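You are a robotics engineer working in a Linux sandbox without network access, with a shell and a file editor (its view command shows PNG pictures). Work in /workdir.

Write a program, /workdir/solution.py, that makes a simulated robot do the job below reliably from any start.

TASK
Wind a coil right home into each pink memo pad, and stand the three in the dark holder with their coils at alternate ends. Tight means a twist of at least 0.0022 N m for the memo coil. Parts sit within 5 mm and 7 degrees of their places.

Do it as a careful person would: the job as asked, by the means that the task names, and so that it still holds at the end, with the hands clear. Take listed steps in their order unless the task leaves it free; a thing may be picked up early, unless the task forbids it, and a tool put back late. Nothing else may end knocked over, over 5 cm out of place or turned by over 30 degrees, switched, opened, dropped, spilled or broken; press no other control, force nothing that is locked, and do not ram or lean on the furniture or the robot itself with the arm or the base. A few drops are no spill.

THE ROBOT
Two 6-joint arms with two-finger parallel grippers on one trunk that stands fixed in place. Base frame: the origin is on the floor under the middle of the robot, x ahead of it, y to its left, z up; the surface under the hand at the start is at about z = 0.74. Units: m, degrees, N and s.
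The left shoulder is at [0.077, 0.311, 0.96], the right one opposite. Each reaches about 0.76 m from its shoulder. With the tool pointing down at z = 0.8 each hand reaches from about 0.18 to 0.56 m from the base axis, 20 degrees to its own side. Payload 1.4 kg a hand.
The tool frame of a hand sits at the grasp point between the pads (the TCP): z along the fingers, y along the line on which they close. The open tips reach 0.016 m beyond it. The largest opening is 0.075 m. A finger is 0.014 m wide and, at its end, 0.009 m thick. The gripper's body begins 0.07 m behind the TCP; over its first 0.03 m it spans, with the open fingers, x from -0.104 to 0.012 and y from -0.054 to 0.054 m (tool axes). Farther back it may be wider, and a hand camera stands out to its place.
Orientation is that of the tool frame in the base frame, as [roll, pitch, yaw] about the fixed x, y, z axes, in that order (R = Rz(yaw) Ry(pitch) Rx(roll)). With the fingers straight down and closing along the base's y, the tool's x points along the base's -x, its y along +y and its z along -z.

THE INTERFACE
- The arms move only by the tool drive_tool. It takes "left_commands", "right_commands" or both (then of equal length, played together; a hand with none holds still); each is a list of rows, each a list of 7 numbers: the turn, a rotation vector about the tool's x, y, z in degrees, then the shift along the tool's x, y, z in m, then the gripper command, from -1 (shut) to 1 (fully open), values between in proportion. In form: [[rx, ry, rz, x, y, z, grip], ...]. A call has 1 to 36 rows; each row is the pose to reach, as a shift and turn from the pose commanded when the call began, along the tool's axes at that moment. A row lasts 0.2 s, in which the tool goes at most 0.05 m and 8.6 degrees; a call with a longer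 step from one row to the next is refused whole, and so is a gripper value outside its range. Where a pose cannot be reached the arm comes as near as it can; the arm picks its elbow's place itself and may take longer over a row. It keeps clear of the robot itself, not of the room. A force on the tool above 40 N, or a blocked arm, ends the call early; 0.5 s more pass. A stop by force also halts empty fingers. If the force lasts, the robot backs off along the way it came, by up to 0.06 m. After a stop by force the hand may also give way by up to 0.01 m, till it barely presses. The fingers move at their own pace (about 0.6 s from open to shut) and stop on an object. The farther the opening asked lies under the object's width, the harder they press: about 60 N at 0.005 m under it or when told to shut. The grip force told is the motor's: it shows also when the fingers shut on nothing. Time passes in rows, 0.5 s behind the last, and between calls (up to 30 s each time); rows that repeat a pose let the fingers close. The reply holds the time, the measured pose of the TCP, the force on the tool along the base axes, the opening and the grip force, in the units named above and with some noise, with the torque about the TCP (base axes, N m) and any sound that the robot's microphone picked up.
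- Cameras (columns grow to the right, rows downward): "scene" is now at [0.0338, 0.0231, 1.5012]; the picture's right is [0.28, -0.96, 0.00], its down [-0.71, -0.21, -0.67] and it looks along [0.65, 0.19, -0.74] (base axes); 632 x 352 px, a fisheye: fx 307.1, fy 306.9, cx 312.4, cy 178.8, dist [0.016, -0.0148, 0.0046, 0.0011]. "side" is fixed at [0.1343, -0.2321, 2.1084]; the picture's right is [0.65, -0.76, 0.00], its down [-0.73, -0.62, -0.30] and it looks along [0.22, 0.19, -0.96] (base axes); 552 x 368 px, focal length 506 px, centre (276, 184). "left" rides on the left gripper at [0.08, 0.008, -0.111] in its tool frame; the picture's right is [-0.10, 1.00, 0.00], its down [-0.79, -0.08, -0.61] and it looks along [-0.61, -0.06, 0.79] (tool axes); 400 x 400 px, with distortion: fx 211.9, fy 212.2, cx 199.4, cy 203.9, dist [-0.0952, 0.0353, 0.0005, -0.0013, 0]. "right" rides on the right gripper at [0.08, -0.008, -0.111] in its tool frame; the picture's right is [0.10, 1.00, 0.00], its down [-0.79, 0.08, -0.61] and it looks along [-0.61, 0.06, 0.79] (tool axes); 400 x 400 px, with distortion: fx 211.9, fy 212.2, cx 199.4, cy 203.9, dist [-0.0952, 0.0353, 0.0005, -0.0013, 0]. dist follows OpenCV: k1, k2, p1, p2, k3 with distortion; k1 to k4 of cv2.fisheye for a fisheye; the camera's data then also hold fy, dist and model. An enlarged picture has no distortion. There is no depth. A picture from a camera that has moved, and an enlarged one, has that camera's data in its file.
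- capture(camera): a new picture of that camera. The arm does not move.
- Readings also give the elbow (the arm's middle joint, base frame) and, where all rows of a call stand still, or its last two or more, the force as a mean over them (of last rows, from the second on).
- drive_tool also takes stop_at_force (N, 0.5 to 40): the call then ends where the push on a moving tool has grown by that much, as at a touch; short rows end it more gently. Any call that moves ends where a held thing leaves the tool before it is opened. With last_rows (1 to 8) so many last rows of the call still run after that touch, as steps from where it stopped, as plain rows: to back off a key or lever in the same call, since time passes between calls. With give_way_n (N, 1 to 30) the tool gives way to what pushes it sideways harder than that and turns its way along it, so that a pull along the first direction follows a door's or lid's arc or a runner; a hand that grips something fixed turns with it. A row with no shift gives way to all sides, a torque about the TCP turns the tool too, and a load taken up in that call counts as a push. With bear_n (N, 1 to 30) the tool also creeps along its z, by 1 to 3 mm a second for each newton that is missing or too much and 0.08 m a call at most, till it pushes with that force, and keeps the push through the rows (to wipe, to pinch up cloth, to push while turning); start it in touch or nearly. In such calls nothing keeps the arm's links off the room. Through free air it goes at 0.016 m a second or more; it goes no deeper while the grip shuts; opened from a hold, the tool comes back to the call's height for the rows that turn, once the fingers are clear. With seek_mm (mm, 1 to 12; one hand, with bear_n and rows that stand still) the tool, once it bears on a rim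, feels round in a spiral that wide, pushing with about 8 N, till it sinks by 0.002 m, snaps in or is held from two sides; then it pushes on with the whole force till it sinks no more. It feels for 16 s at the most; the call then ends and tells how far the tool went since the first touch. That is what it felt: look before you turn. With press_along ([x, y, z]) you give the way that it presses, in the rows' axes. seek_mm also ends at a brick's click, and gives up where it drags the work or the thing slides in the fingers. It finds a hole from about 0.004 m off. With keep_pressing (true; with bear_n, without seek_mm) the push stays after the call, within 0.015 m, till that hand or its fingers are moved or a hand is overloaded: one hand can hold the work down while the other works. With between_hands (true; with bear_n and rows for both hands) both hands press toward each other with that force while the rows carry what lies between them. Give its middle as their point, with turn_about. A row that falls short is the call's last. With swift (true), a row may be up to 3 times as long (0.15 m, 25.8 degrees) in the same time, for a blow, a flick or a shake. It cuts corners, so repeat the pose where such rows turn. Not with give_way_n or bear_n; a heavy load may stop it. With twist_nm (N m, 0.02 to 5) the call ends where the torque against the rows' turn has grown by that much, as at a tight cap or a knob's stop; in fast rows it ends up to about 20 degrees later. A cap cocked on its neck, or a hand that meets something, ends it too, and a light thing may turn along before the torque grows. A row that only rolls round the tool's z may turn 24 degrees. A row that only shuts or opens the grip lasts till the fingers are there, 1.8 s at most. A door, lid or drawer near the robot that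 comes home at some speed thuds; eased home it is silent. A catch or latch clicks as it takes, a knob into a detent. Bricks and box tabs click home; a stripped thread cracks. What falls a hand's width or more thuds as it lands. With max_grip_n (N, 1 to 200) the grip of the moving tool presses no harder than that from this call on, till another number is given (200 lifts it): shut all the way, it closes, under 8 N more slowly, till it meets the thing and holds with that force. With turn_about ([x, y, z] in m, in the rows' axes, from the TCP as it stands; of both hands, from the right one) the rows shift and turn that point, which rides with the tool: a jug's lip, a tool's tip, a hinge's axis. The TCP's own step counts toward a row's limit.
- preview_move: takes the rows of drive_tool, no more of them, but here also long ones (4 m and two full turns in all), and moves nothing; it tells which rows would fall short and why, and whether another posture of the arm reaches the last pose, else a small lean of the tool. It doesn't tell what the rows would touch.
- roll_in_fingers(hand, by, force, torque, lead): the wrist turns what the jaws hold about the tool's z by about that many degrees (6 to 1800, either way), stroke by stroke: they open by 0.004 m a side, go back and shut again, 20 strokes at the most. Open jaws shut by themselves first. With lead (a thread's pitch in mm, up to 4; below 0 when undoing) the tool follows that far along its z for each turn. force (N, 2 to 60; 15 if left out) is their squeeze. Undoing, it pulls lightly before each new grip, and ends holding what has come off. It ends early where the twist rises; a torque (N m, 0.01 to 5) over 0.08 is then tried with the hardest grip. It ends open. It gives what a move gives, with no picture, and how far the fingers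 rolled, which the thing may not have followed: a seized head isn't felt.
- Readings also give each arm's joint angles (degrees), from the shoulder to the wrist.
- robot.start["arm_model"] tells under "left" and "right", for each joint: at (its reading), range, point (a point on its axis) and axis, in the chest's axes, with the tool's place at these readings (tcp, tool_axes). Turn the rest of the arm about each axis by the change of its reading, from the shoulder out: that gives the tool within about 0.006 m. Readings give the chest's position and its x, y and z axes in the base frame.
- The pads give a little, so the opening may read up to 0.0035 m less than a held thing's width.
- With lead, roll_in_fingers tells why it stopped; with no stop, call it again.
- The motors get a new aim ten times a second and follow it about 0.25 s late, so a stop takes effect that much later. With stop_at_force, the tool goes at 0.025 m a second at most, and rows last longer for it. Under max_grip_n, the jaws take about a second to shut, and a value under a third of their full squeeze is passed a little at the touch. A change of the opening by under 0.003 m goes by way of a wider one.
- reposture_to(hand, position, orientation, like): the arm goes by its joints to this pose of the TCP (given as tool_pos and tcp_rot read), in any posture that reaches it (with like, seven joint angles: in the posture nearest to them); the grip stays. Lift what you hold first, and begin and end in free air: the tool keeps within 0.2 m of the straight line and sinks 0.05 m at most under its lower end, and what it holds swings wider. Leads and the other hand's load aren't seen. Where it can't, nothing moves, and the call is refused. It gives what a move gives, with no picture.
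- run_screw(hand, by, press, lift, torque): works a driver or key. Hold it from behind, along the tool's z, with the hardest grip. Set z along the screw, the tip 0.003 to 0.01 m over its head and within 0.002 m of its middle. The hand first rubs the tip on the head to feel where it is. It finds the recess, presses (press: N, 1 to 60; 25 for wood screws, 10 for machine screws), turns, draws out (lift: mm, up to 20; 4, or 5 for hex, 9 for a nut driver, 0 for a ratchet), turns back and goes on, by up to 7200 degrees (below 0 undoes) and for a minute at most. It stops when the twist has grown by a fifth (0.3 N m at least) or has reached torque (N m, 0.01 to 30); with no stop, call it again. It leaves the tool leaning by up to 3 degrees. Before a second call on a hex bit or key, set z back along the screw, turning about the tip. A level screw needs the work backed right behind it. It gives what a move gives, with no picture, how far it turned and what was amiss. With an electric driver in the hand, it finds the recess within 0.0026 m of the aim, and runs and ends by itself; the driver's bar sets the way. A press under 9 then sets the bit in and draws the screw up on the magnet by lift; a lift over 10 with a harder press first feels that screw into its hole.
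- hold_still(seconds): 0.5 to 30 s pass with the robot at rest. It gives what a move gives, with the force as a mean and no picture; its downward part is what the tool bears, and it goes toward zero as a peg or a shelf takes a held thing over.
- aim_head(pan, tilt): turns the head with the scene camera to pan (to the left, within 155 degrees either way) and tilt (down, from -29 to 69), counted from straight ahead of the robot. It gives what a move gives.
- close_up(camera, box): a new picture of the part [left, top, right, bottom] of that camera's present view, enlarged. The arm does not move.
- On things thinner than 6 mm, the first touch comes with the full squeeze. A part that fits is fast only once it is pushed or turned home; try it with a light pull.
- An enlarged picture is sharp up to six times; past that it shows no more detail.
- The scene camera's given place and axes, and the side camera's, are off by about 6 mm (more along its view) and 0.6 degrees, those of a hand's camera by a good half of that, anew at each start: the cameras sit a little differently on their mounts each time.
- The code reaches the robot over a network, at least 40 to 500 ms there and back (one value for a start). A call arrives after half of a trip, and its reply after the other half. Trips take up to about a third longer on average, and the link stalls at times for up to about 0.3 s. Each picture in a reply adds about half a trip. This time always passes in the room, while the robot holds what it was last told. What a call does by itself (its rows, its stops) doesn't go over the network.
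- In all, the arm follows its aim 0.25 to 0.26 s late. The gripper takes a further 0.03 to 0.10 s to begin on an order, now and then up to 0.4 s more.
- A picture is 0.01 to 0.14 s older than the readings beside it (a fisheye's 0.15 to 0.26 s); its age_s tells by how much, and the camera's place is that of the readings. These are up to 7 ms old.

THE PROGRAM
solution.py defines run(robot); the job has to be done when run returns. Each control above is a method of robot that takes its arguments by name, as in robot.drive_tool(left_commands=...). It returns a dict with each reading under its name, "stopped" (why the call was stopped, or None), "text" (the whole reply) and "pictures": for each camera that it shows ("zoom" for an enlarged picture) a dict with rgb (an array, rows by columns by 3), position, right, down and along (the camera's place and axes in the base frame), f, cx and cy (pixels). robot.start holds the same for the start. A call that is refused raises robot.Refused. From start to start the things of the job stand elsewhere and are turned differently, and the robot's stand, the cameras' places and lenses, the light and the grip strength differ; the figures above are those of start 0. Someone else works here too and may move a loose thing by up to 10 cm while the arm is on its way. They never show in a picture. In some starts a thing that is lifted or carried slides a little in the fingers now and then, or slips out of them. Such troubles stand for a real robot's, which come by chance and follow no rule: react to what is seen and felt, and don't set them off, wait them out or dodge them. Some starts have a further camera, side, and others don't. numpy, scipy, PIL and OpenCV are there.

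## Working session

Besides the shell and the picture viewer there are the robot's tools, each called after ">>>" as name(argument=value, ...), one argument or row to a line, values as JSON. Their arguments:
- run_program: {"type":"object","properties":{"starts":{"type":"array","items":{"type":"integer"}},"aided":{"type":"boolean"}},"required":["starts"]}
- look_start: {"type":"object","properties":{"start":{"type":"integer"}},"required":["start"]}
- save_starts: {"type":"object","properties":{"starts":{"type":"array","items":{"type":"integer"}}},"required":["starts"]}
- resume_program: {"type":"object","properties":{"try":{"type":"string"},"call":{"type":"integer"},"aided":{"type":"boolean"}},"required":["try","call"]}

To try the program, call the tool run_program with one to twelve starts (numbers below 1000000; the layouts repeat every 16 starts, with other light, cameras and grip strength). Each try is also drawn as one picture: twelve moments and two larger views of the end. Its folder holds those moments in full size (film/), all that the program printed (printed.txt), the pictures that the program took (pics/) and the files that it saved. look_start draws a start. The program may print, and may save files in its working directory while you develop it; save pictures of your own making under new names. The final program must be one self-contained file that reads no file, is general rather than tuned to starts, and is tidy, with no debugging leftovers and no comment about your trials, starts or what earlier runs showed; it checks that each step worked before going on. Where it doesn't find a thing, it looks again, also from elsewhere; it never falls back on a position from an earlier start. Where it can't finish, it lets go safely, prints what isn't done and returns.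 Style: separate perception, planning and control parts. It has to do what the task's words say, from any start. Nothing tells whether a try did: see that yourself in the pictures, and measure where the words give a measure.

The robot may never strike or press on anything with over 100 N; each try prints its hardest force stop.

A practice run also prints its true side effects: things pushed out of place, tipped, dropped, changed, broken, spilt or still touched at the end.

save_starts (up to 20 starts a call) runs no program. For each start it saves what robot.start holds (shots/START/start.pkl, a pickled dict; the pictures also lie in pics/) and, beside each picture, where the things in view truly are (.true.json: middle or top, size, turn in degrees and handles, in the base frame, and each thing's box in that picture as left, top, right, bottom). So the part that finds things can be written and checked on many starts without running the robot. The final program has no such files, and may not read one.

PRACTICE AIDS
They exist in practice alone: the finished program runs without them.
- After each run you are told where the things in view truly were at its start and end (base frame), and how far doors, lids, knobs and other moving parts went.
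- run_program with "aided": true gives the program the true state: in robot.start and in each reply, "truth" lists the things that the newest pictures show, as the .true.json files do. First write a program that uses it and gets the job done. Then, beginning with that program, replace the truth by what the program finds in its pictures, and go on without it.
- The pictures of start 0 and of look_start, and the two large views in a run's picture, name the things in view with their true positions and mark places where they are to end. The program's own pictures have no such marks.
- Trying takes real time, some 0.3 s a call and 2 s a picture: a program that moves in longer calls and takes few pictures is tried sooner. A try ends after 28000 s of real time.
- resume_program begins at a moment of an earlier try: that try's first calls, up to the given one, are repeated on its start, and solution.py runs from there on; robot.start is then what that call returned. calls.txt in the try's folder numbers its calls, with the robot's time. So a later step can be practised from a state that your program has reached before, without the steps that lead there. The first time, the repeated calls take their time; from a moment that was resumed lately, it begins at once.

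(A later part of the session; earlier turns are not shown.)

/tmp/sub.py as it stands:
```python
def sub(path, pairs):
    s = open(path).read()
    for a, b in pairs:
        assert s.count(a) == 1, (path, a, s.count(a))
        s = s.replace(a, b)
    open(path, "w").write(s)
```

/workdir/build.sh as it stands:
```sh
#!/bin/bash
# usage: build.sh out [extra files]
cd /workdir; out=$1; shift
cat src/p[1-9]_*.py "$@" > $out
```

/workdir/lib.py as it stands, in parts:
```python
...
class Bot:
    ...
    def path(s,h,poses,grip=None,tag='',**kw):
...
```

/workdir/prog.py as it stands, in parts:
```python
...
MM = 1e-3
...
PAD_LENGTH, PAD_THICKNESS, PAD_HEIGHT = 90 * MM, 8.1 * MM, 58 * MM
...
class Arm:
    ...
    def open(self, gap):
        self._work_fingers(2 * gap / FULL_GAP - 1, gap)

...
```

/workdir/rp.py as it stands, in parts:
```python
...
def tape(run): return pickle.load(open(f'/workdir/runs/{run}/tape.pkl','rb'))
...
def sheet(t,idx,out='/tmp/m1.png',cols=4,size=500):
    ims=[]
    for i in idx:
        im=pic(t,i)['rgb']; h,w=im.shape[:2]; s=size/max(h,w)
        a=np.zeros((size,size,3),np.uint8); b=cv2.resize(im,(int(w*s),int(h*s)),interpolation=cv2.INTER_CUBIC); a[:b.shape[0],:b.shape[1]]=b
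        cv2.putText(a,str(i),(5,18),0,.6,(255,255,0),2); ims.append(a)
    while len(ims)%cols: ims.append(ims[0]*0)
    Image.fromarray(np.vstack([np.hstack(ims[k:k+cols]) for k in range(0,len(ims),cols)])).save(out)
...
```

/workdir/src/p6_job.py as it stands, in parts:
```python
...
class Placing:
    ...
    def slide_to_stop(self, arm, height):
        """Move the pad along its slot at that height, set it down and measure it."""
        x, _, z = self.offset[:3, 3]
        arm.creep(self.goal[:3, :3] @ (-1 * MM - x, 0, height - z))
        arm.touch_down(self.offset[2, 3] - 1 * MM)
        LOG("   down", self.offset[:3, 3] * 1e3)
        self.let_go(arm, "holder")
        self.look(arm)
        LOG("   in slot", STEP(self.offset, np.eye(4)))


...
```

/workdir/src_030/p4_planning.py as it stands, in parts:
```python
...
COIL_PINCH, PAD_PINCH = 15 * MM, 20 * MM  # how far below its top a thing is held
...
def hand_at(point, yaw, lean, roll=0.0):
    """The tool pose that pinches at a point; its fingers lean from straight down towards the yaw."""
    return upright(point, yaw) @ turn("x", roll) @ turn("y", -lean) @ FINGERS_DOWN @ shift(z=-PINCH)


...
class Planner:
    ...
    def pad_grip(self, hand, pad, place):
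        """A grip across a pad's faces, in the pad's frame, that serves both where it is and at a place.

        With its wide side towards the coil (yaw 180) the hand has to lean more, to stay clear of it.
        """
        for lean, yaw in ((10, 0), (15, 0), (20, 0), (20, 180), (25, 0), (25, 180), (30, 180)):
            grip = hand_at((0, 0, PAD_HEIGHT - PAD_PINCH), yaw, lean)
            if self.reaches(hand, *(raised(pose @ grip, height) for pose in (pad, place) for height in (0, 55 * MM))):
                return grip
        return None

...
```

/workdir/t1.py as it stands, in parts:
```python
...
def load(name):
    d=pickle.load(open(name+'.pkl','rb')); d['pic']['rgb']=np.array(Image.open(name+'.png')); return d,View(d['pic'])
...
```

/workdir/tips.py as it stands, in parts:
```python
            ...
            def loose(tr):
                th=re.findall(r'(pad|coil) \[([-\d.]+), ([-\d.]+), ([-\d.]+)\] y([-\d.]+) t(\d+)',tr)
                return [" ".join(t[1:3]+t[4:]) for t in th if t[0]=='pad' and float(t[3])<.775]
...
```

```bash
cd /workdir; cat > ph4.py <<'EOF'
"""ph4.py PREFIX... : in-hand slides and backward turns of home coils, per carry"""
import sys,re,glob,numpy as np,collections
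cnt=collections.Counter()
for pre in sys.argv[1:]:
  for f in sorted(glob.glob(f'/workdir/runs/{pre}*/log.txt')):
    txt=open(f).read()
    if 'truth' not in txt: continue
    segs=re.split(r'(?m)^(?=take |bind |FAULT|lying )',txt); last={}
    dirty=False
    for s in segs:
        head=re.sub(r'\s+',' ',s.split('\n')[0])[:44]
        if head.startswith('FAULT'): break
        ph={0:[],1:[],2:[]}
        for l in s.splitlines():
            if 'truth' in l:
                th=re.findall(r'(pad|coil) \[([-\d.]+), ([-\d.]+), ([-\d.]+)\] y([-\d.]+) t(\d+)',l)
                if len(th)==6:
                    for k in range(3):
                        p,c=[tuple(map(float,t[1:])) for t in (th[k],th[3+k])]
                        if p[4]<10 and abs(np.hypot(p[0]-c[0],p[1]-c[1])-.044)<.003 and c[2]-p[2]<0.0135: ph[k].append((c[3]-p[3]+180)%360-180)
        m=re.match(r'take pad (\d) (\w+) \[.*? (-?\d+)\. (\d+)\. ',head+' ')
        sees=[np.array(re.findall(r'-?\d+\.\d*',l)[-6:],float) for l in s.splitlines() if l.startswith('   see pad')]
        slide=max([np.linalg.norm(v[[3,5]]) for v in sees[1:3]] or [0])
        for k in range(3):
            if ph[k]:
                back=np.median(ph[k][-3:])-last.get(k,ph[k][0]); last[k]=np.median(ph[k][-3:])
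                mine=m and int(m.group(1))-1==k
                if mine and len(sees)>2: cnt[(m.group(2),abs(int(m.group(3))),int(m.group(4)),'slide' if slide>2.5 else '-','back' if back>=2.5 else 'ok')]+=1
                if back>=2.5 or (mine and slide>2.5): print(f.split('/')[-2],k,head,'slide %.1f back %.0f'%(slide,back))
for k,v in sorted(cnt.items()): print(k,v)
EOF
python3 ph4.py 017 018 019 020 021 022 023 024 025 026 027 028 029 030 | tail -60
```

```text
020_start26 1 take pad 2 left [ 0. 0. 0.04 -0. 10. 0. ] slide 3.2 back 0
020_start27 0 take pad 1 right [ 0. 0. 0.04 -0. 25. 0. ] slide 10.9 back 0
020_start28 2 take pad 3 left [ 0. 0. 0.04 -0. 10. 0. ] slide 15.1 back 0
020_start30 0 take pad 1 right [ 0. 0. 0.04 -0. 10. 0. ] slide 10.7 back 0
020_start30 2 take pad 3 right [ 0. 0. 0.04 -0. 10. 0. ] slide 6.7 back -1
020_start30 1 take pad 2 left [ 0. 0. 0.04 -0. 10. 0. ] slide 5.2 back 0
020_start34 2 take pad 3 left [ 0. 0. 0.04 -0. 10. 0. ] slide 2.7 back 0
021_start36 2 take pad 3 right [ 0. 0. 0.04 -0. 10. 0. ] slide 4.7 back 0
021_start37 1 take pad 2 right [ 0. 0. 0.04 180. 10. 0. ] slide 2.7 back 0
021_start39 0 take pad 1 right [ 0. 0. 0.04 -0. 25. 0. ] slide 5.4 back 0
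021_start40 1 take pad 2 right [ 0. 0. 0.04 180. 10. 0. ] slide 2.2 back 4
021_start41 0 take pad 1 right [ 0. 0. 0.04 -0. 25. 0. ] slide 7.8 back 1
021_start41 2 take pad 3 left [ 0. 0. 0.04 -0. 10. 0. ] slide 5.5 back 0
021_start41 2 take pad 3 right [ 0. 0. 0.04 -0. 10. 0. ] slide 2.6 back -1
021_start42 2 take pad 3 left [ 0. 0. 0.04 -0. 10. 0. ] slide 3.8 back 0
021_start42 1 take pad 2 left [ 0. 0. 0.04 -0. 10. 0. ] slide 11.2 back 1
021_start44 2 take pad 3 left [ 0. 0. 0.04 -0. 10. 0. ] slide 4.5 back 0
021_start44 2 take pad 3 right [ 0. 0. 0.04 -0. 10. 0. ] slide 5.5 back 0
021_start44 1 take pad 2 left [ 0. 0. 0.04 -0. 15. 0. ] slide 5.1 back 0
021_start44 1 take pad 2 right [ 0. 0. 0.04 180. 10. 0. ] slide 22.8 back 0
021_start46 0 take pad 1 left [ 0. 0. 0.04 -0. 10. 0. ] slide 5.8 back 0
021_start46 2 take pad 3 left [ 0. 0. 0.04 -0. 10. 0. ] slide 4.9 back 0
021_start46 2 take pad 3 right [ 0. 0. 0.04 -0. 10. 0. ] slide 3.2 back 0
021_start46 1 take pad 2 left [ 0. 0. 0.04 -0. 10. 0. ] slide 5.6 back 0
023_start36 2 take pad 3 right [ 0. 0. 0.04 -0. 10. 0. ] slide 4.7 back 0
024_start36 2 take pad 3 right [ 0. 0. 0.04 -0. 10. 0. ] slide 4.7 back 0
024_start36 1 take pad 2 right [ 0. 0. 0.04 180. 10. 0. ] slide 4.5 back -1
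024_start36 1 take pad 2 right [ 0. 0. 0.04 180. 10. 0. ] slide 3.0 back 0
025_start0 2 take pad 3 right [ 0. 0. 0.04 -0. 10. 0. ] slide 2.6 back 0
025_start0 2 take pad 3 right [ 0. 0. 0.04 180. 10. 0. ] slide 2.7 back 0
025_start10 2 take pad 3 right [ 0. 0. 0.04 -0. 10. 0. ] slide 3.2 back 0
025_start13 0 take pad 1 right [ 0. 0. 0.04 -0. 10. 0. ] slide 2.7 back 0
025_start14 0 take pad 1 right [ 0. 0. 0.04 -0. 10. 0. ] slide 44.1 back 0
025_start15 2 take pad 3 left [ 0. 0. 0.04 -0. 10. 0. ] slide 31.0 back 0
025_start17 0 take pad 1 right [ 0. 0. 0.04 -0. 20. 0. ] slide 2.9 back 1
025_start17 1 take pad 2 right [ 0. 0. 0.04 180. 10. 0. ] slide 3.2 back 4
025_start2 1 take pad 2 left [ 0. 0. 0.04 -0. 10. 0. ] slide 56.9 back 0
025_start21 2 take pad 1 left [ 0. 0. 0.04 -0. 15. 0. ] slide 1.4 back 63
025_start26 0 take pad 1 left [ 0. 0. 0.04 -0. 10. 0. ] slide 31.6 back 0
025_start28 2 take pad 3 left [ 0. 0. 0.04 -0. 10. 0. ] slide 4.7 back -1
025_start28 2 take pad 3 right [ 0. 0. 0.04 -0. 10. 0. ] slide 5.6 back 0
025_start3 2 take pad 3 right [ 0. 0. 0.04 -0. 10. 0. ] slide 22.9 back 0
025_start3 1 take pad 2 right [ 0. 0. 0.04 180. 10. 0. ] slide 1.2 back 6
030_start11 2 take pad 3 right [ 0. 0. 0.04 -0. 10. 0. ] slide 8.2 back 0
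030_start11 1 take pad 2 left [ 0. 0. 0.04 -0. 10. 0. ] slide 2.8 back 0
030_start25 0 take pad 1 right [ 0. 0. 0.04 -0. 25. 0. ] slide 3.8 back 0
030_start25 1 take pad 2 right [ 0. 0. 0.04 180. 20. 0. ] slide 5.2 back 5
030_start27 2 take pad 3 right [ 0. 0. 0.04 -0. 10. 0. ] slide 5.3 back -1
030_start27 1 take pad 2 left [ 0. 0. 0.04 -0. 10. 0. ] slide 4.4 back 0
030_start27 1 take pad 2 right [ 0. 0. 0.04 180. 20. 0. ] slide 2.6 back 0
030_start43 1 take pad 2 right [ 0. 0. 0.04 180. 20. 0. ] slide 2.8 back 0
030_start44 2 take pad 3 right [ 0. 0. 0.04 -0. 10. 0. ] slide 2.8 back 0
030_start8 0 take pad 1 right [ 0. 0. 0.04 -0. 25. 0. ] slide 5.5 back 1
030_start8 2 take pad 3 left [ 0. 0. 0.04 -0. 10. 0. ] slide 2.6 back 0
('left', 0, 0, '-', 'ok') 95
('left', 0, 0, 'slide', 'ok') 26
('right', 0, 0, '-', 'back') 3
('right', 0, 0, '-', 'ok') 121
('right', 0, 0, 'slide', 'back') 2
('right', 0, 0, 'slide', 'ok') 40
```

```bash
cd /workdir; awk '/take pad 2 right/{n++} n==1' runs/030_start25/log.txt | grep -E "drive|close_up|SOUND" | head -12 | cut -c1-130; python3 - <<'EOF'
import rp
t=rp.tape('030_start25'); idx=[i for i in range(505,524) if t[i][0] in ('capture','close_up')]; print(idx)
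rp.sheet(t,idx[2:6],cols=4,size=450)
EOF
```

```text
      drive right 2 deg [ 0.05 -0.14 -0.03] mm [-0.03  0.26 -0.08] [ 0.34 -0.02 -0.12] 0.0282 
      drive right 21 deg [ 0.01 -0.26 -0.35] mm [ 0.78 -0.47  0.84] [ 0.1 -0.9  1.1] 0.0282 
      #511 close_up {'camera': 'right', 'box': [113, 46, 288, 220]}
      drive right 11 deg [-0.27 -0.19 -0.2 ] mm [ 0.37 -0.74  0.9 ] [ 0.1  0.8 -1. ] 0.0282 
      drive right 2 deg [-0.29 -0.1  -0.16] mm [ 0.45 -1.13  1.53] [ 0.2 -1.2  0.4] 0.0282 
      drive right 2 deg [-0.39 -0.12 -0.16] mm [ 0.5  -0.84  0.69] [-0.9  0.3  0.5] 0.0282 
      drive right 2 deg [ 0.12 -0.11 -0.2 ] mm [0.3  0.26 0.49] [-0.08  0.08  0.38] 0.0072 
      drive right 10 deg [-0.13  0.17  0.07] mm [ 0.42 -0.09 -2.51] [-0.6 -0.1 -1.1] 0.0072 
      drive right 16 deg [0.01 0.05 0.29] mm [-1.12  0.07 -1.02] [-1.7 -0.8 -0.1] 0.0072 
      #519 close_up {'camera': 'right', 'box': [100, 80, 300, 281]}
      drive right 15 deg [ 0.01 -0.29 -0.42] mm [-0.59 -0.69  0.17] [-1.3 -1.2 -0.6] 0.0072 
      #522 close_up {'camera': 'right', 'box': [103, 77, 298, 273]}
[505, 506, 510, 511, 518, 519, 521, 522]
```

View /tmp/m1.png

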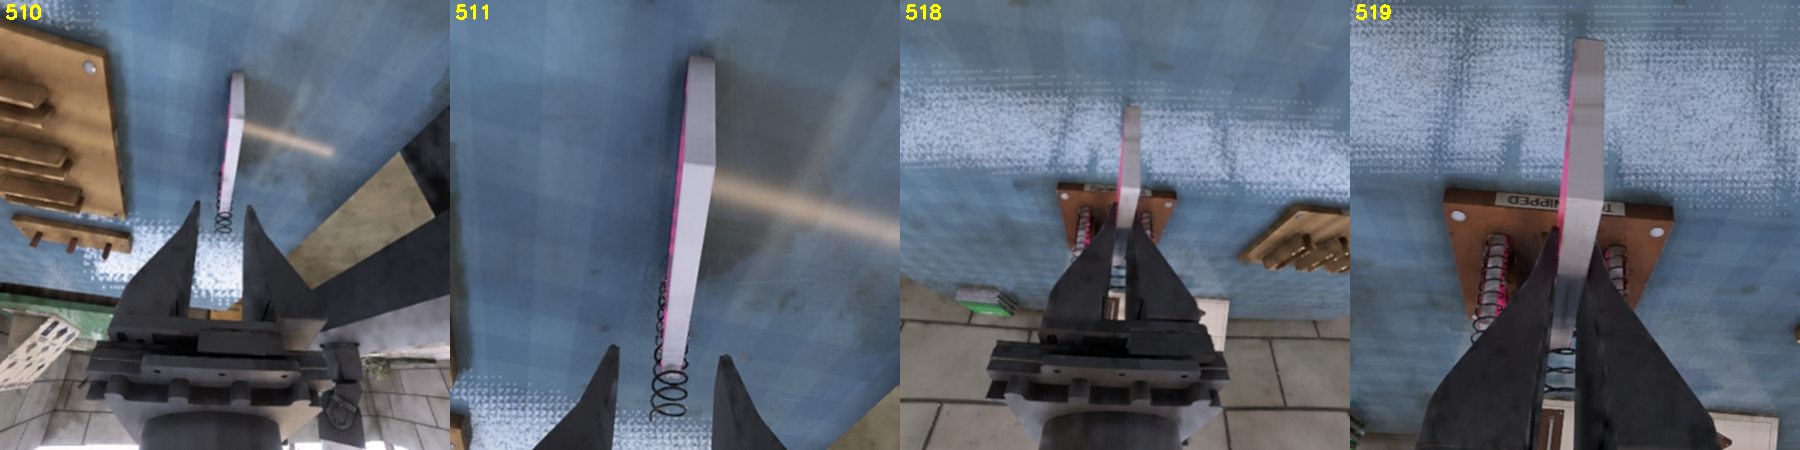

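```bash
cd /workdir; cat > /tmp/q.py <<'EOF'
import sys,re,glob,numpy as np
# phase of each coil: after first winding, before re-tightening, after it, at the end; x shift of the pad by the re-tightening
for f in sorted(glob.glob('runs/02[789]*/log.txt')):
    segs=re.split(r'(?m)^(?=take |bind |FAULT|lying )',open(f).read()); H={0:[],1:[],2:[]}
    for s in segs:
        head=s.split('\n')[0]
        for l in s.splitlines():
            if 'truth' in l:
                th=re.findall(r'(pad|coil) \[([-\d.]+), ([-\d.]+), ([-\d.]+)\] y([-\d.]+) t(\d+)',l)
                if len(th)==6:
                    for k in range(3):
                        p,c=[tuple(map(float,t[1:])) for t in (th[k],th[3+k])]
                        H[k].append((head,int((c[3]-p[3]+180)%360-180),p))
    out=[]
    for k in range(3):
        re_t=[i for i,h in enumerate(H[k]) if h[0].startswith('bind coil %d'%(k+1)) and h[2][1]<-0.05]
        if not re_t: continue
        first=[h for h in H[k] if h[0].startswith('take')][0][1]
        a,b=H[k][re_t[0]],H[k][re_t[-1]]
        out.append("%d>%d>%d>%d dx%+.0f"%(first,a[1],b[1],H[k][-1][1],(b[2][0]-a[2][0])*1e3))
    if out: print(f.split('/')[1][:3],f.split('/')[1][9:],' | '.join(out))
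EOF
python3 /tmp/q.py
```

```text
027 0 -89>-88>-90>-90 dx+2 | -69>105>-69>-69 dx-1 | -30>-28>-30>-30 dx+0
027 1 -90>-89>-89>-89 dx+3 | -69>-68>-69>-69 dx+2 | -66>-67>-66>-66 dx+0
027 12 -80>-73>-79>-79 dx+1 | -67>-55>-68>-68 dx-2
027 13 -69>-69>-69>-69 dx+1 | -69>-70>-69>-69 dx-2 | -69>-69>-69>-69 dx-2
027 14 -68>-69>-68>-69 dx-6 | -69>-69>-69>-69 dx-3 | -70>-70>-70>-70 dx-7
027 15 -68>-69>-69>-69 dx+2 | -70>-66>-70>-69 dx+3 | -70>-70>-69>-69 dx+1
027 2 -65>-66>-65>-65 dx-1 | -69>-64>-69>-69 dx+3 | -51>129>-51>-51 dx+2
027 4 -69>-70>-70>-70 dx+2 | -69>-70>-70>-69 dx+2 | -70>-70>-70>-70 dx+3
027 5 -69>-69>-69>-69 dx+2 | -67>-68>-67>-67 dx-1 | -69>-69>-69>-69 dx+2
028 16 -80>-80>-80>-80 dx-5 | -69>-66>-69>-68 dx-2 | -30>-31>-30>-30 dx-5
028 17 -76>-75>-76>-76 dx+3 | -70>-70>-70>-70 dx+6 | -70>-70>-70>-70 dx+2
028 18 -69>-69>-69>-69 dx+1 | -69>-69>-69>-69 dx-3 | -50>-44>-50>-50 dx+2
028 19 -65>-65>-65>-65 dx-5 | -69>-70>-69>-70 dx-1 | -69>-69>-69>-69 dx-4
028 20 -70>-70>-70>-70 dx-10 | -69>-69>-69>-69 dx-2 | -69>-69>-69>-68 dx-17
028 23 -68>-68>-68>-68 dx+1 | -70>-70>-69>-69 dx+1 | -71>-71>-71>-71 dx+0
028 31 -69>-69>-69>-69 dx-3 | -69>-68>-69>-69 dx-2 | -70>-70>-70>-70 dx-6
029 32 -76>-76>-79>-79 dx+1 | -69>-68>-69>-69 dx+2 | -69>-68>-69>-69 dx+1
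029 34 -70>-71>-71>-71 dx+0 | -69>-68>-69>-69 dx-1 | -50>-41>-50>-50 dx-2
029 35 -71>-72>-71>-71 dx+1 | -65>142>-65>-65 dx-2 | -50>-50>-50>-50 dx+1
029 36 -66>-67>-66>-66 dx+3 | -69>-69>-69>-69 dx+4 | -70>-70>-70>-70 dx+1
029 37 -67>-67>-67>-67 dx+3 | -69>-65>-69>-69 dx+1 | -70>-70>-69>-69 dx+1
029 42 -70>-70>-70>-70 dx+0 | -70>-69>-69>-70 dx+2 | -69>-70>-69>-69 dx-1
029 45 -69>-69>-69>-69 dx+0 | -69>-69>-69>-69 dx-1 | -69>-53>-69>-69 dx+0
029 46 -67>-67>-67>-67 dx+0 | -70>-70>-70>-70 dx+1 | -70>-70>-70>-70 dx-1
```

```bash
cd /workdir; python3 - <<'EOF'
import rp
t=rp.tape('030_start25')
for i in range(510,520):
    tr=t[i][2].get('truth')
    print(i,t[i][0],tr and [(x['centre'],x['yaw'],x['tilt']) for x in tr if 'leaf' not in x['name']][1::3])
EOF
sed -n 513,520p runs/030_start25/calls.txt | cut -c1-150
```

```text
510 capture [([0.35, 0.021, 0.769], -80.0, 0), ([0.342, 0.064, 0.78], -150.0, 0)]
511 close_up [([0.35, 0.021, 0.769], -80.0, 0), ([0.342, 0.064, 0.78], -150.0, 0)]
512 drive_tool [([0.35, 0.021, 0.769], -80.0, 0), ([0.342, 0.064, 0.78], -150.0, 0)]
513 drive_tool [([0.35, 0.021, 0.769], -80.0, 0), ([0.342, 0.064, 0.78], -150.0, 0)]
514 drive_tool [([0.35, 0.021, 0.769], -80.0, 0), ([0.342, 0.064, 0.78], -150.0, 0)]
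515 drive_tool [([0.351, 0.021, 0.769], -81.0, 0), ([0.343, 0.064, 0.781], -145.0, 0)]
516 drive_tool [([0.351, 0.02, 0.811], -80.0, 2), ([0.343, 0.064, 0.82], -145.0, 2)]
517 drive_tool [([0.374, -0.219, 0.814], -180.0, 2), ([0.418, -0.219, 0.824], 115.0, 2)]
518 capture [([0.374, -0.219, 0.814], -180.0, 2), ([0.418, -0.219, 0.824], 115.0, 2)]
519 close_up [([0.374, -0.219, 0.814], -180.0, 2), ([0.418, -0.219, 0.824], 115.0, 2)]
513 1263.1 s drive_tool
514 1264.1 s drive_tool
515 1266.9 s drive_tool
516 1269.7 s drive_tool
517 1273.6 s drive_tool
518 1273.8 s capture
519 1274.1 s close_up
520 1282.1 s drive_tool
```

```bash
cd /workdir; cat > shuts.py <<'EOF'
"""what closing the fingers on a standing pad did to it and to its coil"""
import sys,glob,pickle,re,numpy as np,collections
R=[]
for f in sorted(sum([glob.glob(f'runs/{p}*/tape.pkl') for p in sys.argv[1:]],[])):
    t=pickle.load(open(f,'rb'))
    for i,(name,kw,r) in enumerate(t):
        if name!='drive_tool' or kw.get('max_grip_n')!=20 or 'truth' not in r or i+1>=len(t): continue
        h='left' if 'left_commands' in kw else 'right'
        if not 0.005<r[h+'_finger_gap']<0.011: continue
        g=lambda x:[y for y in x['truth'] if 'leaf' not in y['name']]
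        a,b,c=g(t[i-1][2]),g(r),g(t[i+1][2])
        if not len(a)==len(b)==len(c)==6: continue
        p=np.array(r[h+'_tool_pos']); k=int(np.argmin([np.linalg.norm(np.array(x['centre'])[:2]-p[:2]) for x in b[:3]]))
        from scipy.spatial.transform import Rotation
        M=Rotation.from_euler('xyz',r[h+'_tcp_rot'],degrees=True).as_matrix()
        tocoil=np.array(b[3+k]['centre'])-b[k]['centre']; rev=M[:2,0]@tocoil[:2]<0
        lean=np.degrees(np.arccos(-M[2,2])); ph=lambda x:(x[3+k]['yaw']-x[k]['yaw']+180)%360-180
        R.append((f.split('/')[1],i,rev,5*round(lean/5),ph(b)-ph(a),r[h+'_finger_gap']*1e3,c[k]['tilt']-a[k]['tilt'],b[k]['centre'][2]))
pickle.dump(R,open('/tmp/shuts.pkl','wb'))
G=collections.defaultdict(list)
for r in R: G[(bool(r[2]),'L<17' if r[3]<17 else 'L>17','cloth' if r[7]<0.775 else 'slot')].append(r)
for g,v in sorted(G.items()):
    print(g,len(v),'back',sorted(int(x[4]) for x in v if abs(x[4])>=2),'gap',np.percentile([x[5] for x in v],[0,50,100]).round(1),'tilt>=2',sum(abs(x[6])>=2 for x in v))
print([(r[0],r[1],r[3],r[4]) for r in R if abs(r[4])>=2])
EOF
python3 shuts.py 019 020 021 025 027 028 029 030
```

```text
(False, 'L<17', 'cloth') 124 back [] gap [6.6 7.2 7.7] tilt>=2 1
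(False, 'L<17', 'slot') 163 back [] gap [6.6 7.2 7.6] tilt>=2 1
(False, 'L>17', 'cloth') 4 back [] gap [7.  7.2 7.3] tilt>=2 0
(False, 'L>17', 'slot') 56 back [] gap [6.6 7.3 7.8] tilt>=2 3
(True, 'L<17', 'cloth') 19 back [3] gap [7.2 8.  8.8] tilt>=2 0
(True, 'L>17', 'cloth') 54 back [-2, 2, 5, 6] gap [6.9 7.2 7.8] tilt>=2 2
(True, 'L>17', 'slot') 15 back [] gap [7.  7.3 7.8] tilt>=2 0
[('019_start19', 477, 10, 3.0), ('029_start34', 547, 25, -2.0), ('029_start37', 535, 20, 5.0), ('029_start42', 531, 20, 2.0), ('030_start25', 515, 25, 6.0)]
```

```bash
cd /workdir; cat > /tmp/ed.py <<'EOF'
import sys; sys.path.insert(0,'/tmp')
from sub import sub
sub('src/p4_planning.py',[
('''        With its wide side towards the coil (yaw 180) the hand has to lean more, to stay clear of it.
''','''        With its wide side towards the coil (yaw 180) the hand leans and keeps away, so as not to touch it.
'''),
('''            grip = hand_at((0, 0, PAD_HEIGHT - PAD_PINCH), yaw, lean)
''','''            grip = hand_at((10 * MM if yaw else 0, 0, PAD_HEIGHT - PAD_PINCH), yaw, lean)
''')])
sub('src/p6_job.py',[("(-1 * MM - x, 0, height - z)","(-0.5 * MM - x, 0, height - z)")])
EOF
python3 /tmp/ed.py; ./dv.sh; cat > audit.py <<'EOF'
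import sys,re,glob,numpy as np,collections
obs=collections.defaultdict(list); coil=[]; pad=[]; miss=collections.Counter(); cen=[]
for f in sorted(sum([glob.glob(f'runs/{p}*/log.txt') for p in sys.argv[1:]],[])):
    run=f.split('/')[1]
    if run=='030_start38': continue
    fits=[]; ctx='calib'
    for l in open(f):
        if l.startswith('FAULT'): break
        if re.match('bind|take',l): ctx=l.split()[0]+(l.split()[3] if l.startswith('take') else '')
        m=re.match(r'\s+observe (\w+) (\d+) (\d+)',l)
        if m: obs[m.group(1),ctx].append((int(m.group(2))/max(1,int(m.group(3))),int(m.group(2)),run))
        m=re.match(r'\s+coil \[(\d+)\] \[(\d+)\]',l)
        if m: coil.append((int(m.group(1))/max(1,int(m.group(2))),int(m.group(1)),run))
        m=re.match(r'\s+centre_on \w+ \[(.*)\]',l)
        if m: cen.append(float(m.group(1)))
        m=re.match(r'\s+fit \[(.*?)\] \[(.*?)\]',l)
        if m: fits.append([np.array(g.split(),float) for g in m.groups()])
        elif fits:
            a,b=max(fits,key=lambda x:x[0].sum()-2*(x[1]-x[0])[2:].sum())
            pad.append((ctx,len(fits),a.sum()/max(b.sum(),1),a.sum(),a[:2].sum()/max(b[:2].sum(),1),a[2]/max(b[2],1) if len(a)>2 else 1,a[2] if len(a)>2 else 99,'see pad' in l,run)); fits=[]
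P=lambda x:np.percentile(x,[0,1,5,50]).round(2)
for k,v in sorted(obs.items()): print(k,len(v),P([x[0] for x in v]),P([x[1] for x in v]),'fail',sum(x[0]<.45 or x[1]<25 for x in v))
print('coil',len(coil),P([x[0] for x in coil]),P([x[1] for x in coil]))
G=collections.defaultdict(list)
for p in pad: G[p[0],p[1]].append(p)
for k,v in sorted(G.items()): print(k,len(v),*[P([x[j] for x in v]) for j in (2,3,4,5,6)],'fail',collections.Counter(x[8] for x in v if not x[7]).most_common(3))
print('centre',np.percentile(cen,[0,5,50,95,100]))
EOF
python3 audit.py 027 028 029 030
```

```text
('left', 'bind') 2121 [0.56 0.61 0.68 0.83] [110. 156. 191. 269.] fail 0
('left', 'calib') 235 [0.71 0.73 0.74 0.83] [216.  221.  227.4 334. ] fail 0
('left', 'takeleft') 84 [0.74 0.76 0.77 0.82] [ 94.    97.32 103.75 163.  ] fail 0
('right', 'calib') 235 [0.65 0.67 0.71 0.82] [118.   129.68 137.   235.  ] fail 0
('right', 'takeright') 309 [0.53 0.55 0.61 0.83] [128.   139.16 163.8  240.  ] fail 0
('scene', 'calib') 47 [0.74 0.74 0.75 0.79] [802.   805.22 838.1  892.  ] fail 0
coil 2121 [0.86 0.9  0.93 0.98] [ 60.  70.  73. 123.]
('bind', 1) 1839 [0.36 0.51 0.72 0.84] [31.   43.38 56.   68.  ] [0.36 0.51 0.72 0.84] [1. 1. 1. 1.] [99. 99. 99. 99.] fail []
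('takeleft', 3) 6 [0.66 0.66 0.67 0.72] [161. 162. 166. 191.] [0.57 0.58 0.58 0.64] [0.81 0.82 0.83 0.93] [57.  57.4 59.  73. ] fail []
('takeleft', 5) 56 [0.59 0.6  0.62 0.67] [148.   149.65 154.75 171.  ] [0.47 0.48 0.5  0.57] [0.89 0.89 0.9  0.96] [49.  50.1 53.  62. ] fail []
('takeleft', 21) 22 [0.57 0.57 0.57 0.6 ] [130.   130.21 131.   139.  ] [0.3  0.31 0.31 0.34] [0.97 0.97 0.97 0.99] [81.   81.42 83.15 89.  ] fail []
('takeright', 3) 6 [0.68 0.68 0.68 0.7 ] [154.  155.2 160.  192. ] [0.54 0.55 0.55 0.59] [0.95 0.95 0.96 0.99] [47.  48.1 52.5 80. ] fail []
('takeright', 5) 117 [0.58 0.59 0.61 0.71] [142.  143.  148.8 183. ] [0.46 0.48 0.49 0.62] [0.82 0.86 0.89 0.97] [29.  36.  39.6 75. ] fail []
('takeright', 21) 186 [0.46 0.5  0.56 0.67] [ 65.    71.7   94.75 146.5 ] [0.29 0.31 0.36 0.48] [0.   0.   0.   0.93] [ 0.  0.  0. 87.] fail []
centre [-1.45   -0.853   0.075   0.4645  1.17  ]
```

```bash
cd /workdir && ls && cat dv.sh final.sh && ./dv.sh && wc -l solution.py
```

```text
audit.py
build.sh
cal.py
dbg1.py
dev.py
dv.sh
e1.py
e10.py
e2.py
e3.py
e4.py
e5.py
e6.py
e7.py
e8.py
e9.py
ends.py
ends2.py
ev.py
ev2.py
final.sh
final_v1.py
held.py
inhand.py
kin.py
lg.sh
lib.py
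meas.py
mont.py
old17.py
ph.py
ph2.py
ph3.py
ph4.py
pics
plates.py
plates2.py
plates3.py
poses.pkl
prog.py
reach.py
reach2.py
reach3.py
reach4.py
res.py
rp.py
runs
shots
shuts.py
slides.py
snap.py
solution.py
src
src_017
src_019
src_021
src_025
src_029
src_030
srch.py
start0
surveys.pkl
surveys.py
t1.py
t2.py
t3.py
t4.py
tc.py
tf.py
tips.py
tk.py
tl1.py
tp.py
tq.py
tr.py
ts.py
ts2.py
ts3.py
ts4.py
ts5.py
ts6.py
vis.py
yaw.py
yaw2.py
#!/bin/bash
# dv.sh [run call] : build the dev solution
cd /workdir; ./build.sh solution.py src/dev.py; cp solution.py prog.py
if [ -n "$1" ]; then echo "RESUME = ('$1', $2)" >> solution.py; fi
#!/bin/bash
# final.sh out : the tidy build
cd /workdir; out=${1:-solution.py}
cat src/p[1-9]_*.py | grep -v '^ *LOG(' > $out
python3 - $out <<'PY'
import sys, ast, re
src = open(sys.argv[1]).read()
tree = ast.parse(src)
for i, l in enumerate(src.splitlines(), 1):
    if len(l) > 120: print("long", i, len(l))
    if re.search(r'\bLOG\b|\bSTEP\b|open\(["\']|truth', l): print("left", i, l)
# unused names
defs = []
for n in ast.walk(tree):
    if isinstance(n, (ast.FunctionDef, ast.ClassDef)): defs.append(n.name)
    if isinstance(n, ast.Name) and isinstance(n.ctx, ast.Store): defs.append(n.id)
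    if isinstance(n, ast.alias): defs.append((n.asname or n.name).split('.')[0])
for d in sorted(set(defs)):
    if len(re.findall(r'\b' + re.escape(d) + r'\b', src)) < 2 and d not in ("_",): print("unused", d)
for f in ast.walk(tree):
    if isinstance(f, ast.FunctionDef):
        st = {n.id for n in ast.walk(f) if isinstance(n, ast.Name) and isinstance(n.ctx, ast.Store)} | {a.arg for a in f.args.args}
        ld = {n.id for n in ast.walk(f) if isinstance(n, ast.Name) and isinstance(n.ctx, ast.Load)}
        if st - ld - {"_", "self"}: print("unused local", f.name, st - ld - {"_", "self"})
print(len(src.splitlines()), "lines")
PY
1982 solution.py
```

>>> run_program(
  starts=[38,25,0,1,28,3,14,10,13,15,2,4],
  aided=true,
)

```text
start 38: the program ran to its end; ended at 1438 s after 511 calls; force stops 0; side effects: none; picture: runs/033_start38/film.png
truly, at the start (base frame, m): punched memo pad middle [0.515, 0.025, 0.781], turned 0.0 degrees; punched memo pad middle [0.515, 0.08, 0.781], turned 0.0 degrees; punched memo pad middle [0.515, 0.135, 0.781], turned 0.0 degrees; memo coil middle [0.475, 0.25, 0.79], turned -90.0 degrees; memo coil middle [0.525, 0.25, 0.79], turned -90.0 degrees; memo coil middle [0.575, 0.25, 0.79], turned -90.0 degrees
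truly, at the end (base frame, m): punched memo pad middle [0.514, -0.255, 0.781], turned 0.0 degrees; punched memo pad middle [0.514, -0.22, 0.781], turned -180.0 degrees; punched memo pad middle [0.514, -0.187, 0.781], turned 0.0 degrees; memo coil middle [0.47, -0.254, 0.792], turned -70.0 degrees; memo coil middle [0.558, -0.22, 0.792], turned 110.0 degrees; memo coil middle [0.47, -0.187, 0.792], turned -69.0 degrees
Done: three bound pads stand in the holder.
real 2054 s

start 25: the program ran to its end; ended at 1405 s after 558 calls; force stops 0; side effects: none; picture: runs/033_start25/film.png
truly, at the start (base frame, m): punched memo pad middle [0.515, 0.025, 0.781], turned 0.0 degrees; punched memo pad middle [0.515, 0.08, 0.781], turned 0.0 degrees; punched memo pad middle [0.515, 0.135, 0.781], turned 0.0 degrees; memo coil middle [0.475, 0.25, 0.79], turned -90.0 degrees; memo coil middle [0.525, 0.25, 0.79], turned -90.0 degrees; memo coil middle [0.575, 0.25, 0.79], turned -90.0 degrees
truly, at the end (base frame, m): punched memo pad middle [0.513, -0.254, 0.781], turned 0.0 degrees; punched memo pad middle [0.515, -0.22, 0.781], turned -180.0 degrees; punched memo pad middle [0.514, -0.186, 0.781], turned 0.0 degrees; memo coil middle [0.469, -0.254, 0.792], turned -70.0 degrees; memo coil middle [0.559, -0.22, 0.792], turned 111.0 degrees; memo coil middle [0.47, -0.186, 0.792], turned -70.0 degrees
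Done: three bound pads stand in the holder.
real 2182 s

start 0: the program ran to its end; ended at 1382 s after 613 calls; force stops 0; side effects: none; picture: runs/033_start0/film.png
truly, at the start (base frame, m): punched memo pad middle [0.515, -0.025, 0.781], turned 0.0 degrees; punched memo pad middle [0.515, 0.03, 0.781], turned 0.0 degrees; punched memo pad middle [0.515, 0.085, 0.781], turned 0.0 degrees; memo coil middle [0.475, 0.2, 0.79], turned -90.0 degrees; memo coil middle [0.525, 0.2, 0.79], turned -90.0 degrees; memo coil middle [0.575, 0.2, 0.79], turned -90.0 degrees
truly, at the end (base frame, m): punched memo pad middle [0.514, -0.304, 0.781], turned 0.0 degrees; punched memo pad middle [0.518, -0.27, 0.781], turned 180.0 degrees; punched memo pad middle [0.515, -0.236, 0.781], turned 0.0 degrees; memo coil middle [0.47, -0.304, 0.792], turned -90.0 degrees; memo coil middle [0.562, -0.27, 0.792], turned 110.0 degrees; memo coil middle [0.471, -0.236, 0.792], turned -31.0 degrees
Done: three bound pads stand in the holder.
real 2262 s

start 1: the program ran to its end; ended at 1526 s after 613 calls; force stops 0; side effects: none; picture: runs/033_start1/film.png
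truly, at the start (base frame, m): punched memo pad middle [0.515, -0.025, 0.781], turned 0.0 degrees; punched memo pad middle [0.515, 0.03, 0.781], turned 0.0 degrees; punched memo pad middle [0.515, 0.085, 0.781], turned 0.0 degrees; memo coil middle [0.475, 0.2, 0.79], turned -90.0 degrees; memo coil middle [0.525, 0.2, 0.79], turned -90.0 degrees; memo coil middle [0.575, 0.2, 0.79], turned -90.0 degrees
truly, at the end (base frame, m): punched memo pad middle [0.515, -0.304, 0.781], turned 0.0 degrees; punched memo pad middle [0.515, -0.271, 0.781], turned 180.0 degrees; punched memo pad middle [0.514, -0.236, 0.781], turned 0.0 degrees; memo coil middle [0.471, -0.304, 0.792], turned -89.0 degrees; memo coil middle [0.559, -0.271, 0.792], turned 119.0 degrees; memo coil middle [0.47, -0.236, 0.792], turned -70.0 degrees
Done: three bound pads stand in the holder.
real 2253 s

start 28: the program ran to its end; ended at 1373 s after 522 calls; force stops 0; side effects: none; picture: runs/033_start28/film.png
truly, at the start (base frame, m): punched memo pad middle [0.515, -0.025, 0.781], turned 0.0 degrees; punched memo pad middle [0.515, 0.03, 0.781], turned 0.0 degrees; punched memo pad middle [0.515, 0.085, 0.781], turned 0.0 degrees; memo coil middle [0.475, 0.2, 0.79], turned -90.0 degrees; memo coil middle [0.525, 0.2, 0.79], turned -90.0 degrees; memo coil middle [0.575, 0.2, 0.79], turned -90.0 degrees
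truly, at the end (base frame, m): punched memo pad middle [0.515, -0.304, 0.781], turned 0.0 degrees; punched memo pad middle [0.515, -0.271, 0.781], turned -180.0 degrees; punched memo pad middle [0.513, -0.236, 0.781], turned 0.0 degrees; memo coil middle [0.471, -0.304, 0.792], turned -80.0 degrees; memo coil middle [0.559, -0.271, 0.792], turned 112.0 degrees; memo coil middle [0.469, -0.236, 0.792], turned -30.0 degrees
Done: three bound pads stand in the holder.
real 2059 s

start 3: the program ran to its end; ended at 1404 s after 549 calls; force stops 0; side effects: none; picture: runs/033_start3/film.png
truly, at the start (base frame, m): punched memo pad middle [0.515, 0.075, 0.781], turned 0.0 degrees; punched memo pad middle [0.515, 0.13, 0.781], turned 0.0 degrees; punched memo pad middle [0.515, 0.185, 0.781], turned 0.0 degrees; memo coil middle [0.475, 0.3, 0.79], turned -90.0 degrees; memo coil middle [0.525, 0.3, 0.79], turned -90.0 degrees; memo coil middle [0.575, 0.3, 0.79], turned -90.0 degrees
truly, at the end (base frame, m): punched memo pad middle [0.514, -0.204, 0.781], turned 0.0 degrees; punched memo pad middle [0.516, -0.171, 0.781], turned -180.0 degrees; punched memo pad middle [0.514, -0.136, 0.781], turned 0.0 degrees; memo coil middle [0.47, -0.204, 0.792], turned -68.0 degrees; memo coil middle [0.56, -0.171, 0.792], turned 110.0 degrees; memo coil middle [0.47, -0.136, 0.792], turned -70.0 degrees
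Done: three bound pads stand in the holder.
real 2142 s

start 14: the program ran to its end; ended at 1564 s after 566 calls; force stops 0; side effects: none; picture: runs/033_start14/film.png
truly, at the start (base frame, m): punched memo pad middle [0.515, 0.075, 0.781], turned 0.0 degrees; punched memo pad middle [0.515, 0.13, 0.781], turned 0.0 degrees; punched memo pad middle [0.515, 0.185, 0.781], turned 0.0 degrees; memo coil middle [0.475, 0.3, 0.79], turned -90.0 degrees; memo coil middle [0.525, 0.3, 0.79], turned -90.0 degrees; memo coil middle [0.575, 0.3, 0.79], turned -90.0 degrees
truly, at the end (base frame, m): punched memo pad middle [0.513, -0.204, 0.781], turned -1.0 degrees; punched memo pad middle [0.516, -0.171, 0.781], turned -180.0 degrees; punched memo pad middle [0.514, -0.136, 0.781], turned 0.0 degrees; memo coil middle [0.469, -0.203, 0.792], turned -65.0 degrees; memo coil middle [0.56, -0.171, 0.792], turned 110.0 degrees; memo coil middle [0.47, -0.136, 0.792], turned -70.0 degrees
Done: three bound pads stand in the holder.
real 2293 s

start 10: the program ran to its end; ended at 1467 s after 550 calls; force stops 0; side effects: none; picture: runs/033_start10/film.png
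truly, at the start (base frame, m): punched memo pad middle [0.465, 0.125, 0.781], turned 0.0 degrees; punched memo pad middle [0.465, 0.18, 0.781], turned 0.0 degrees; punched memo pad middle [0.465, 0.235, 0.781], turned 0.0 degrees; memo coil middle [0.425, 0.35, 0.79], turned -90.0 degrees; memo coil middle [0.475, 0.35, 0.79], turned -90.0 degrees; memo coil middle [0.525, 0.35, 0.79], turned -90.0 degrees
truly, at the end (base frame, m): punched memo pad middle [0.464, -0.154, 0.781], turned 0.0 degrees; punched memo pad middle [0.466, -0.121, 0.781], turned 180.0 degrees; punched memo pad middle [0.462, -0.086, 0.781], turned 0.0 degrees; memo coil middle [0.42, -0.154, 0.792], turned -70.0 degrees; memo coil middle [0.51, -0.121, 0.792], turned 111.0 degrees; memo coil middle [0.418, -0.086, 0.792], turned -70.0 degrees
Done: three bound pads stand in the holder.
real 2181 s

start 13: the program ran to its end; ended at 1355 s after 540 calls; force stops 0; side effects: none; picture: runs/033_start13/film.png
truly, at the start (base frame, m): punched memo pad middle [0.465, 0.125, 0.781], turned 0.0 degrees; punched memo pad middle [0.465, 0.18, 0.781], turned 0.0 degrees; punched memo pad middle [0.465, 0.235, 0.781], turned 0.0 degrees; memo coil middle [0.425, 0.35, 0.79], turned -90.0 degrees; memo coil middle [0.475, 0.35, 0.79], turned -90.0 degrees; memo coil middle [0.525, 0.35, 0.79], turned -90.0 degrees
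truly, at the end (base frame, m): punched memo pad middle [0.464, -0.154, 0.781], turned 0.0 degrees; punched memo pad middle [0.465, -0.121, 0.781], turned 180.0 degrees; punched memo pad middle [0.464, -0.086, 0.781], turned 0.0 degrees; memo coil middle [0.42, -0.154, 0.792], turned -69.0 degrees; memo coil middle [0.509, -0.121, 0.792], turned 110.0 degrees; memo coil middle [0.42, -0.086, 0.792], turned -69.0 degrees
Done: three bound pads stand in the holder.
real 2135 s

start 15: the program ran to its end; ended at 1446 s after 561 calls; force stops 0; side effects: none; picture: runs/033_start15/film.png
truly, at the start (base frame, m): punched memo pad middle [0.465, 0.125, 0.781], turned 0.0 degrees; punched memo pad middle [0.465, 0.18, 0.781], turned 0.0 degrees; punched memo pad middle [0.465, 0.235, 0.781], turned 0.0 degrees; memo coil middle [0.425, 0.35, 0.79], turned -90.0 degrees; memo coil middle [0.475, 0.35, 0.79], turned -90.0 degrees; memo coil middle [0.525, 0.35, 0.79], turned -90.0 degrees
truly, at the end (base frame, m): punched memo pad middle [0.464, -0.154, 0.781], turned 0.0 degrees; punched memo pad middle [0.464, -0.12, 0.781], turned 180.0 degrees; punched memo pad middle [0.464, -0.086, 0.781], turned 0.0 degrees; memo coil middle [0.42, -0.154, 0.792], turned -60.0 degrees; memo coil middle [0.508, -0.121, 0.792], turned 110.0 degrees; memo coil middle [0.42, -0.086, 0.792], turned -70.0 degrees
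Done: three bound pads stand in the holder.
real 2235 s

start 2: the program ran to its end; ended at 1620 s after 593 calls; force stops 0; side effects: none; picture: runs/033_start2/film.png
truly, at the start (base frame, m): punched memo pad middle [0.515, 0.025, 0.781], turned 0.0 degrees; punched memo pad middle [0.515, 0.08, 0.781], turned 0.0 degrees; punched memo pad middle [0.515, 0.135, 0.781], turned 0.0 degrees; memo coil middle [0.475, 0.25, 0.79], turned -90.0 degrees; memo coil middle [0.525, 0.25, 0.79], turned -90.0 degrees; memo coil middle [0.575, 0.25, 0.79], turned -90.0 degrees
truly, at the end (base frame, m): punched memo pad middle [0.514, -0.254, 0.781], turned 0.0 degrees; punched memo pad middle [0.515, -0.221, 0.781], turned 180.0 degrees; punched memo pad middle [0.513, -0.186, 0.781], turned 0.0 degrees; memo coil middle [0.47, -0.254, 0.792], turned -70.0 degrees; memo coil middle [0.559, -0.221, 0.792], turned 110.0 degrees; memo coil middle [0.469, -0.186, 0.792], turned -62.0 degrees
Done: three bound pads stand in the holder.
real 2300 s

start 4: the program ran to its end; ended at 1304 s after 519 calls; force stops 0; side effects: none; picture: runs/033_start4/film.png
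truly, at the start (base frame, m): punched memo pad middle [0.515, 0.025, 0.781], turned 0.0 degrees; punched memo pad middle [0.515, 0.08, 0.781], turned 0.0 degrees; punched memo pad middle [0.515, 0.135, 0.781], turned 0.0 degrees; memo coil middle [0.475, 0.25, 0.79], turned -90.0 degrees; memo coil middle [0.525, 0.25, 0.79], turned -90.0 degrees; memo coil middle [0.575, 0.25, 0.79], turned -90.0 degrees
truly, at the end (base frame, m): punched memo pad middle [0.514, -0.254, 0.781], turned 0.0 degrees; punched memo pad middle [0.515, -0.221, 0.781], turned 180.0 degrees; punched memo pad middle [0.514, -0.186, 0.781], turned 0.0 degrees; memo coil middle [0.47, -0.254, 0.792], turned -68.0 degrees; memo coil middle [0.559, -0.221, 0.792], turned 111.0 degrees; memo coil middle [0.47, -0.186, 0.792], turned -70.0 degrees
Done: three bound pads stand in the holder.
real 1985 s
```

```bash
cd /workdir && ls runs | tail -30 | tr '\n' ' '; echo; python3 shuts.py 033 2>&1 | tail -40; python3 ph3.py 033 2>&1 | tail -50
```

```text
029_start39 029_start42 029_start44 029_start45 029_start46 029_start47 030_start11 030_start12 030_start25 030_start27 030_start38 030_start41 030_start43 030_start44 030_start6 030_start7 030_start8 030_start9 033_start0 033_start1 033_start10 033_start13 033_start14 033_start15 033_start2 033_start25 033_start28 033_start3 033_start38 033_start4 
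(False, 'L<17', 'cloth') 17 back [] gap [6.7 7.2 7.5] tilt>=2 0
(False, 'L<17', 'slot') 28 back [] gap [7.  7.3 7.6] tilt>=2 0
(False, 'L>17', 'slot') 8 back [] gap [6.9 7.2 7.7] tilt>=2 0
(True, 'L>17', 'cloth') 11 back [] gap [6.9 7.2 7.4] tilt>=2 0
[]
033_start1 1 seq [-44, -61, -60, -60, -60, -60] [' wind 755 221 180', ' wind 221 29 180', ' wind 29 3 180', 'bind coil 3 pad 3 Strokes(lean=15, first=80, las']
033_start14 0 seq [-65, -64, -65, -65, -65, -65] [' wind 348 116 200', ' wind 116 -13 200', ' wind -13 6 200', 'bind coil 2 pad 2 Strokes(lean=15, first=90, las']
033_start15 0 seq [-60, -60, -59, -59, -59, -59] [' wind 339 118 200', ' wind 118 3 200', ' wind 3 -2 200', 'bind coil 2 pad 2 Strokes(lean=15, first=90, las']
033_start2 2 seq [-62, -62, -62, -62, -62, -62] [' wind 387 180 200', ' wind 180 6 200', ' wind 6 11 200', 'take pad 1 right [ 0. 0. 0.04 -0. 25. 0. ]']
36 coils
```

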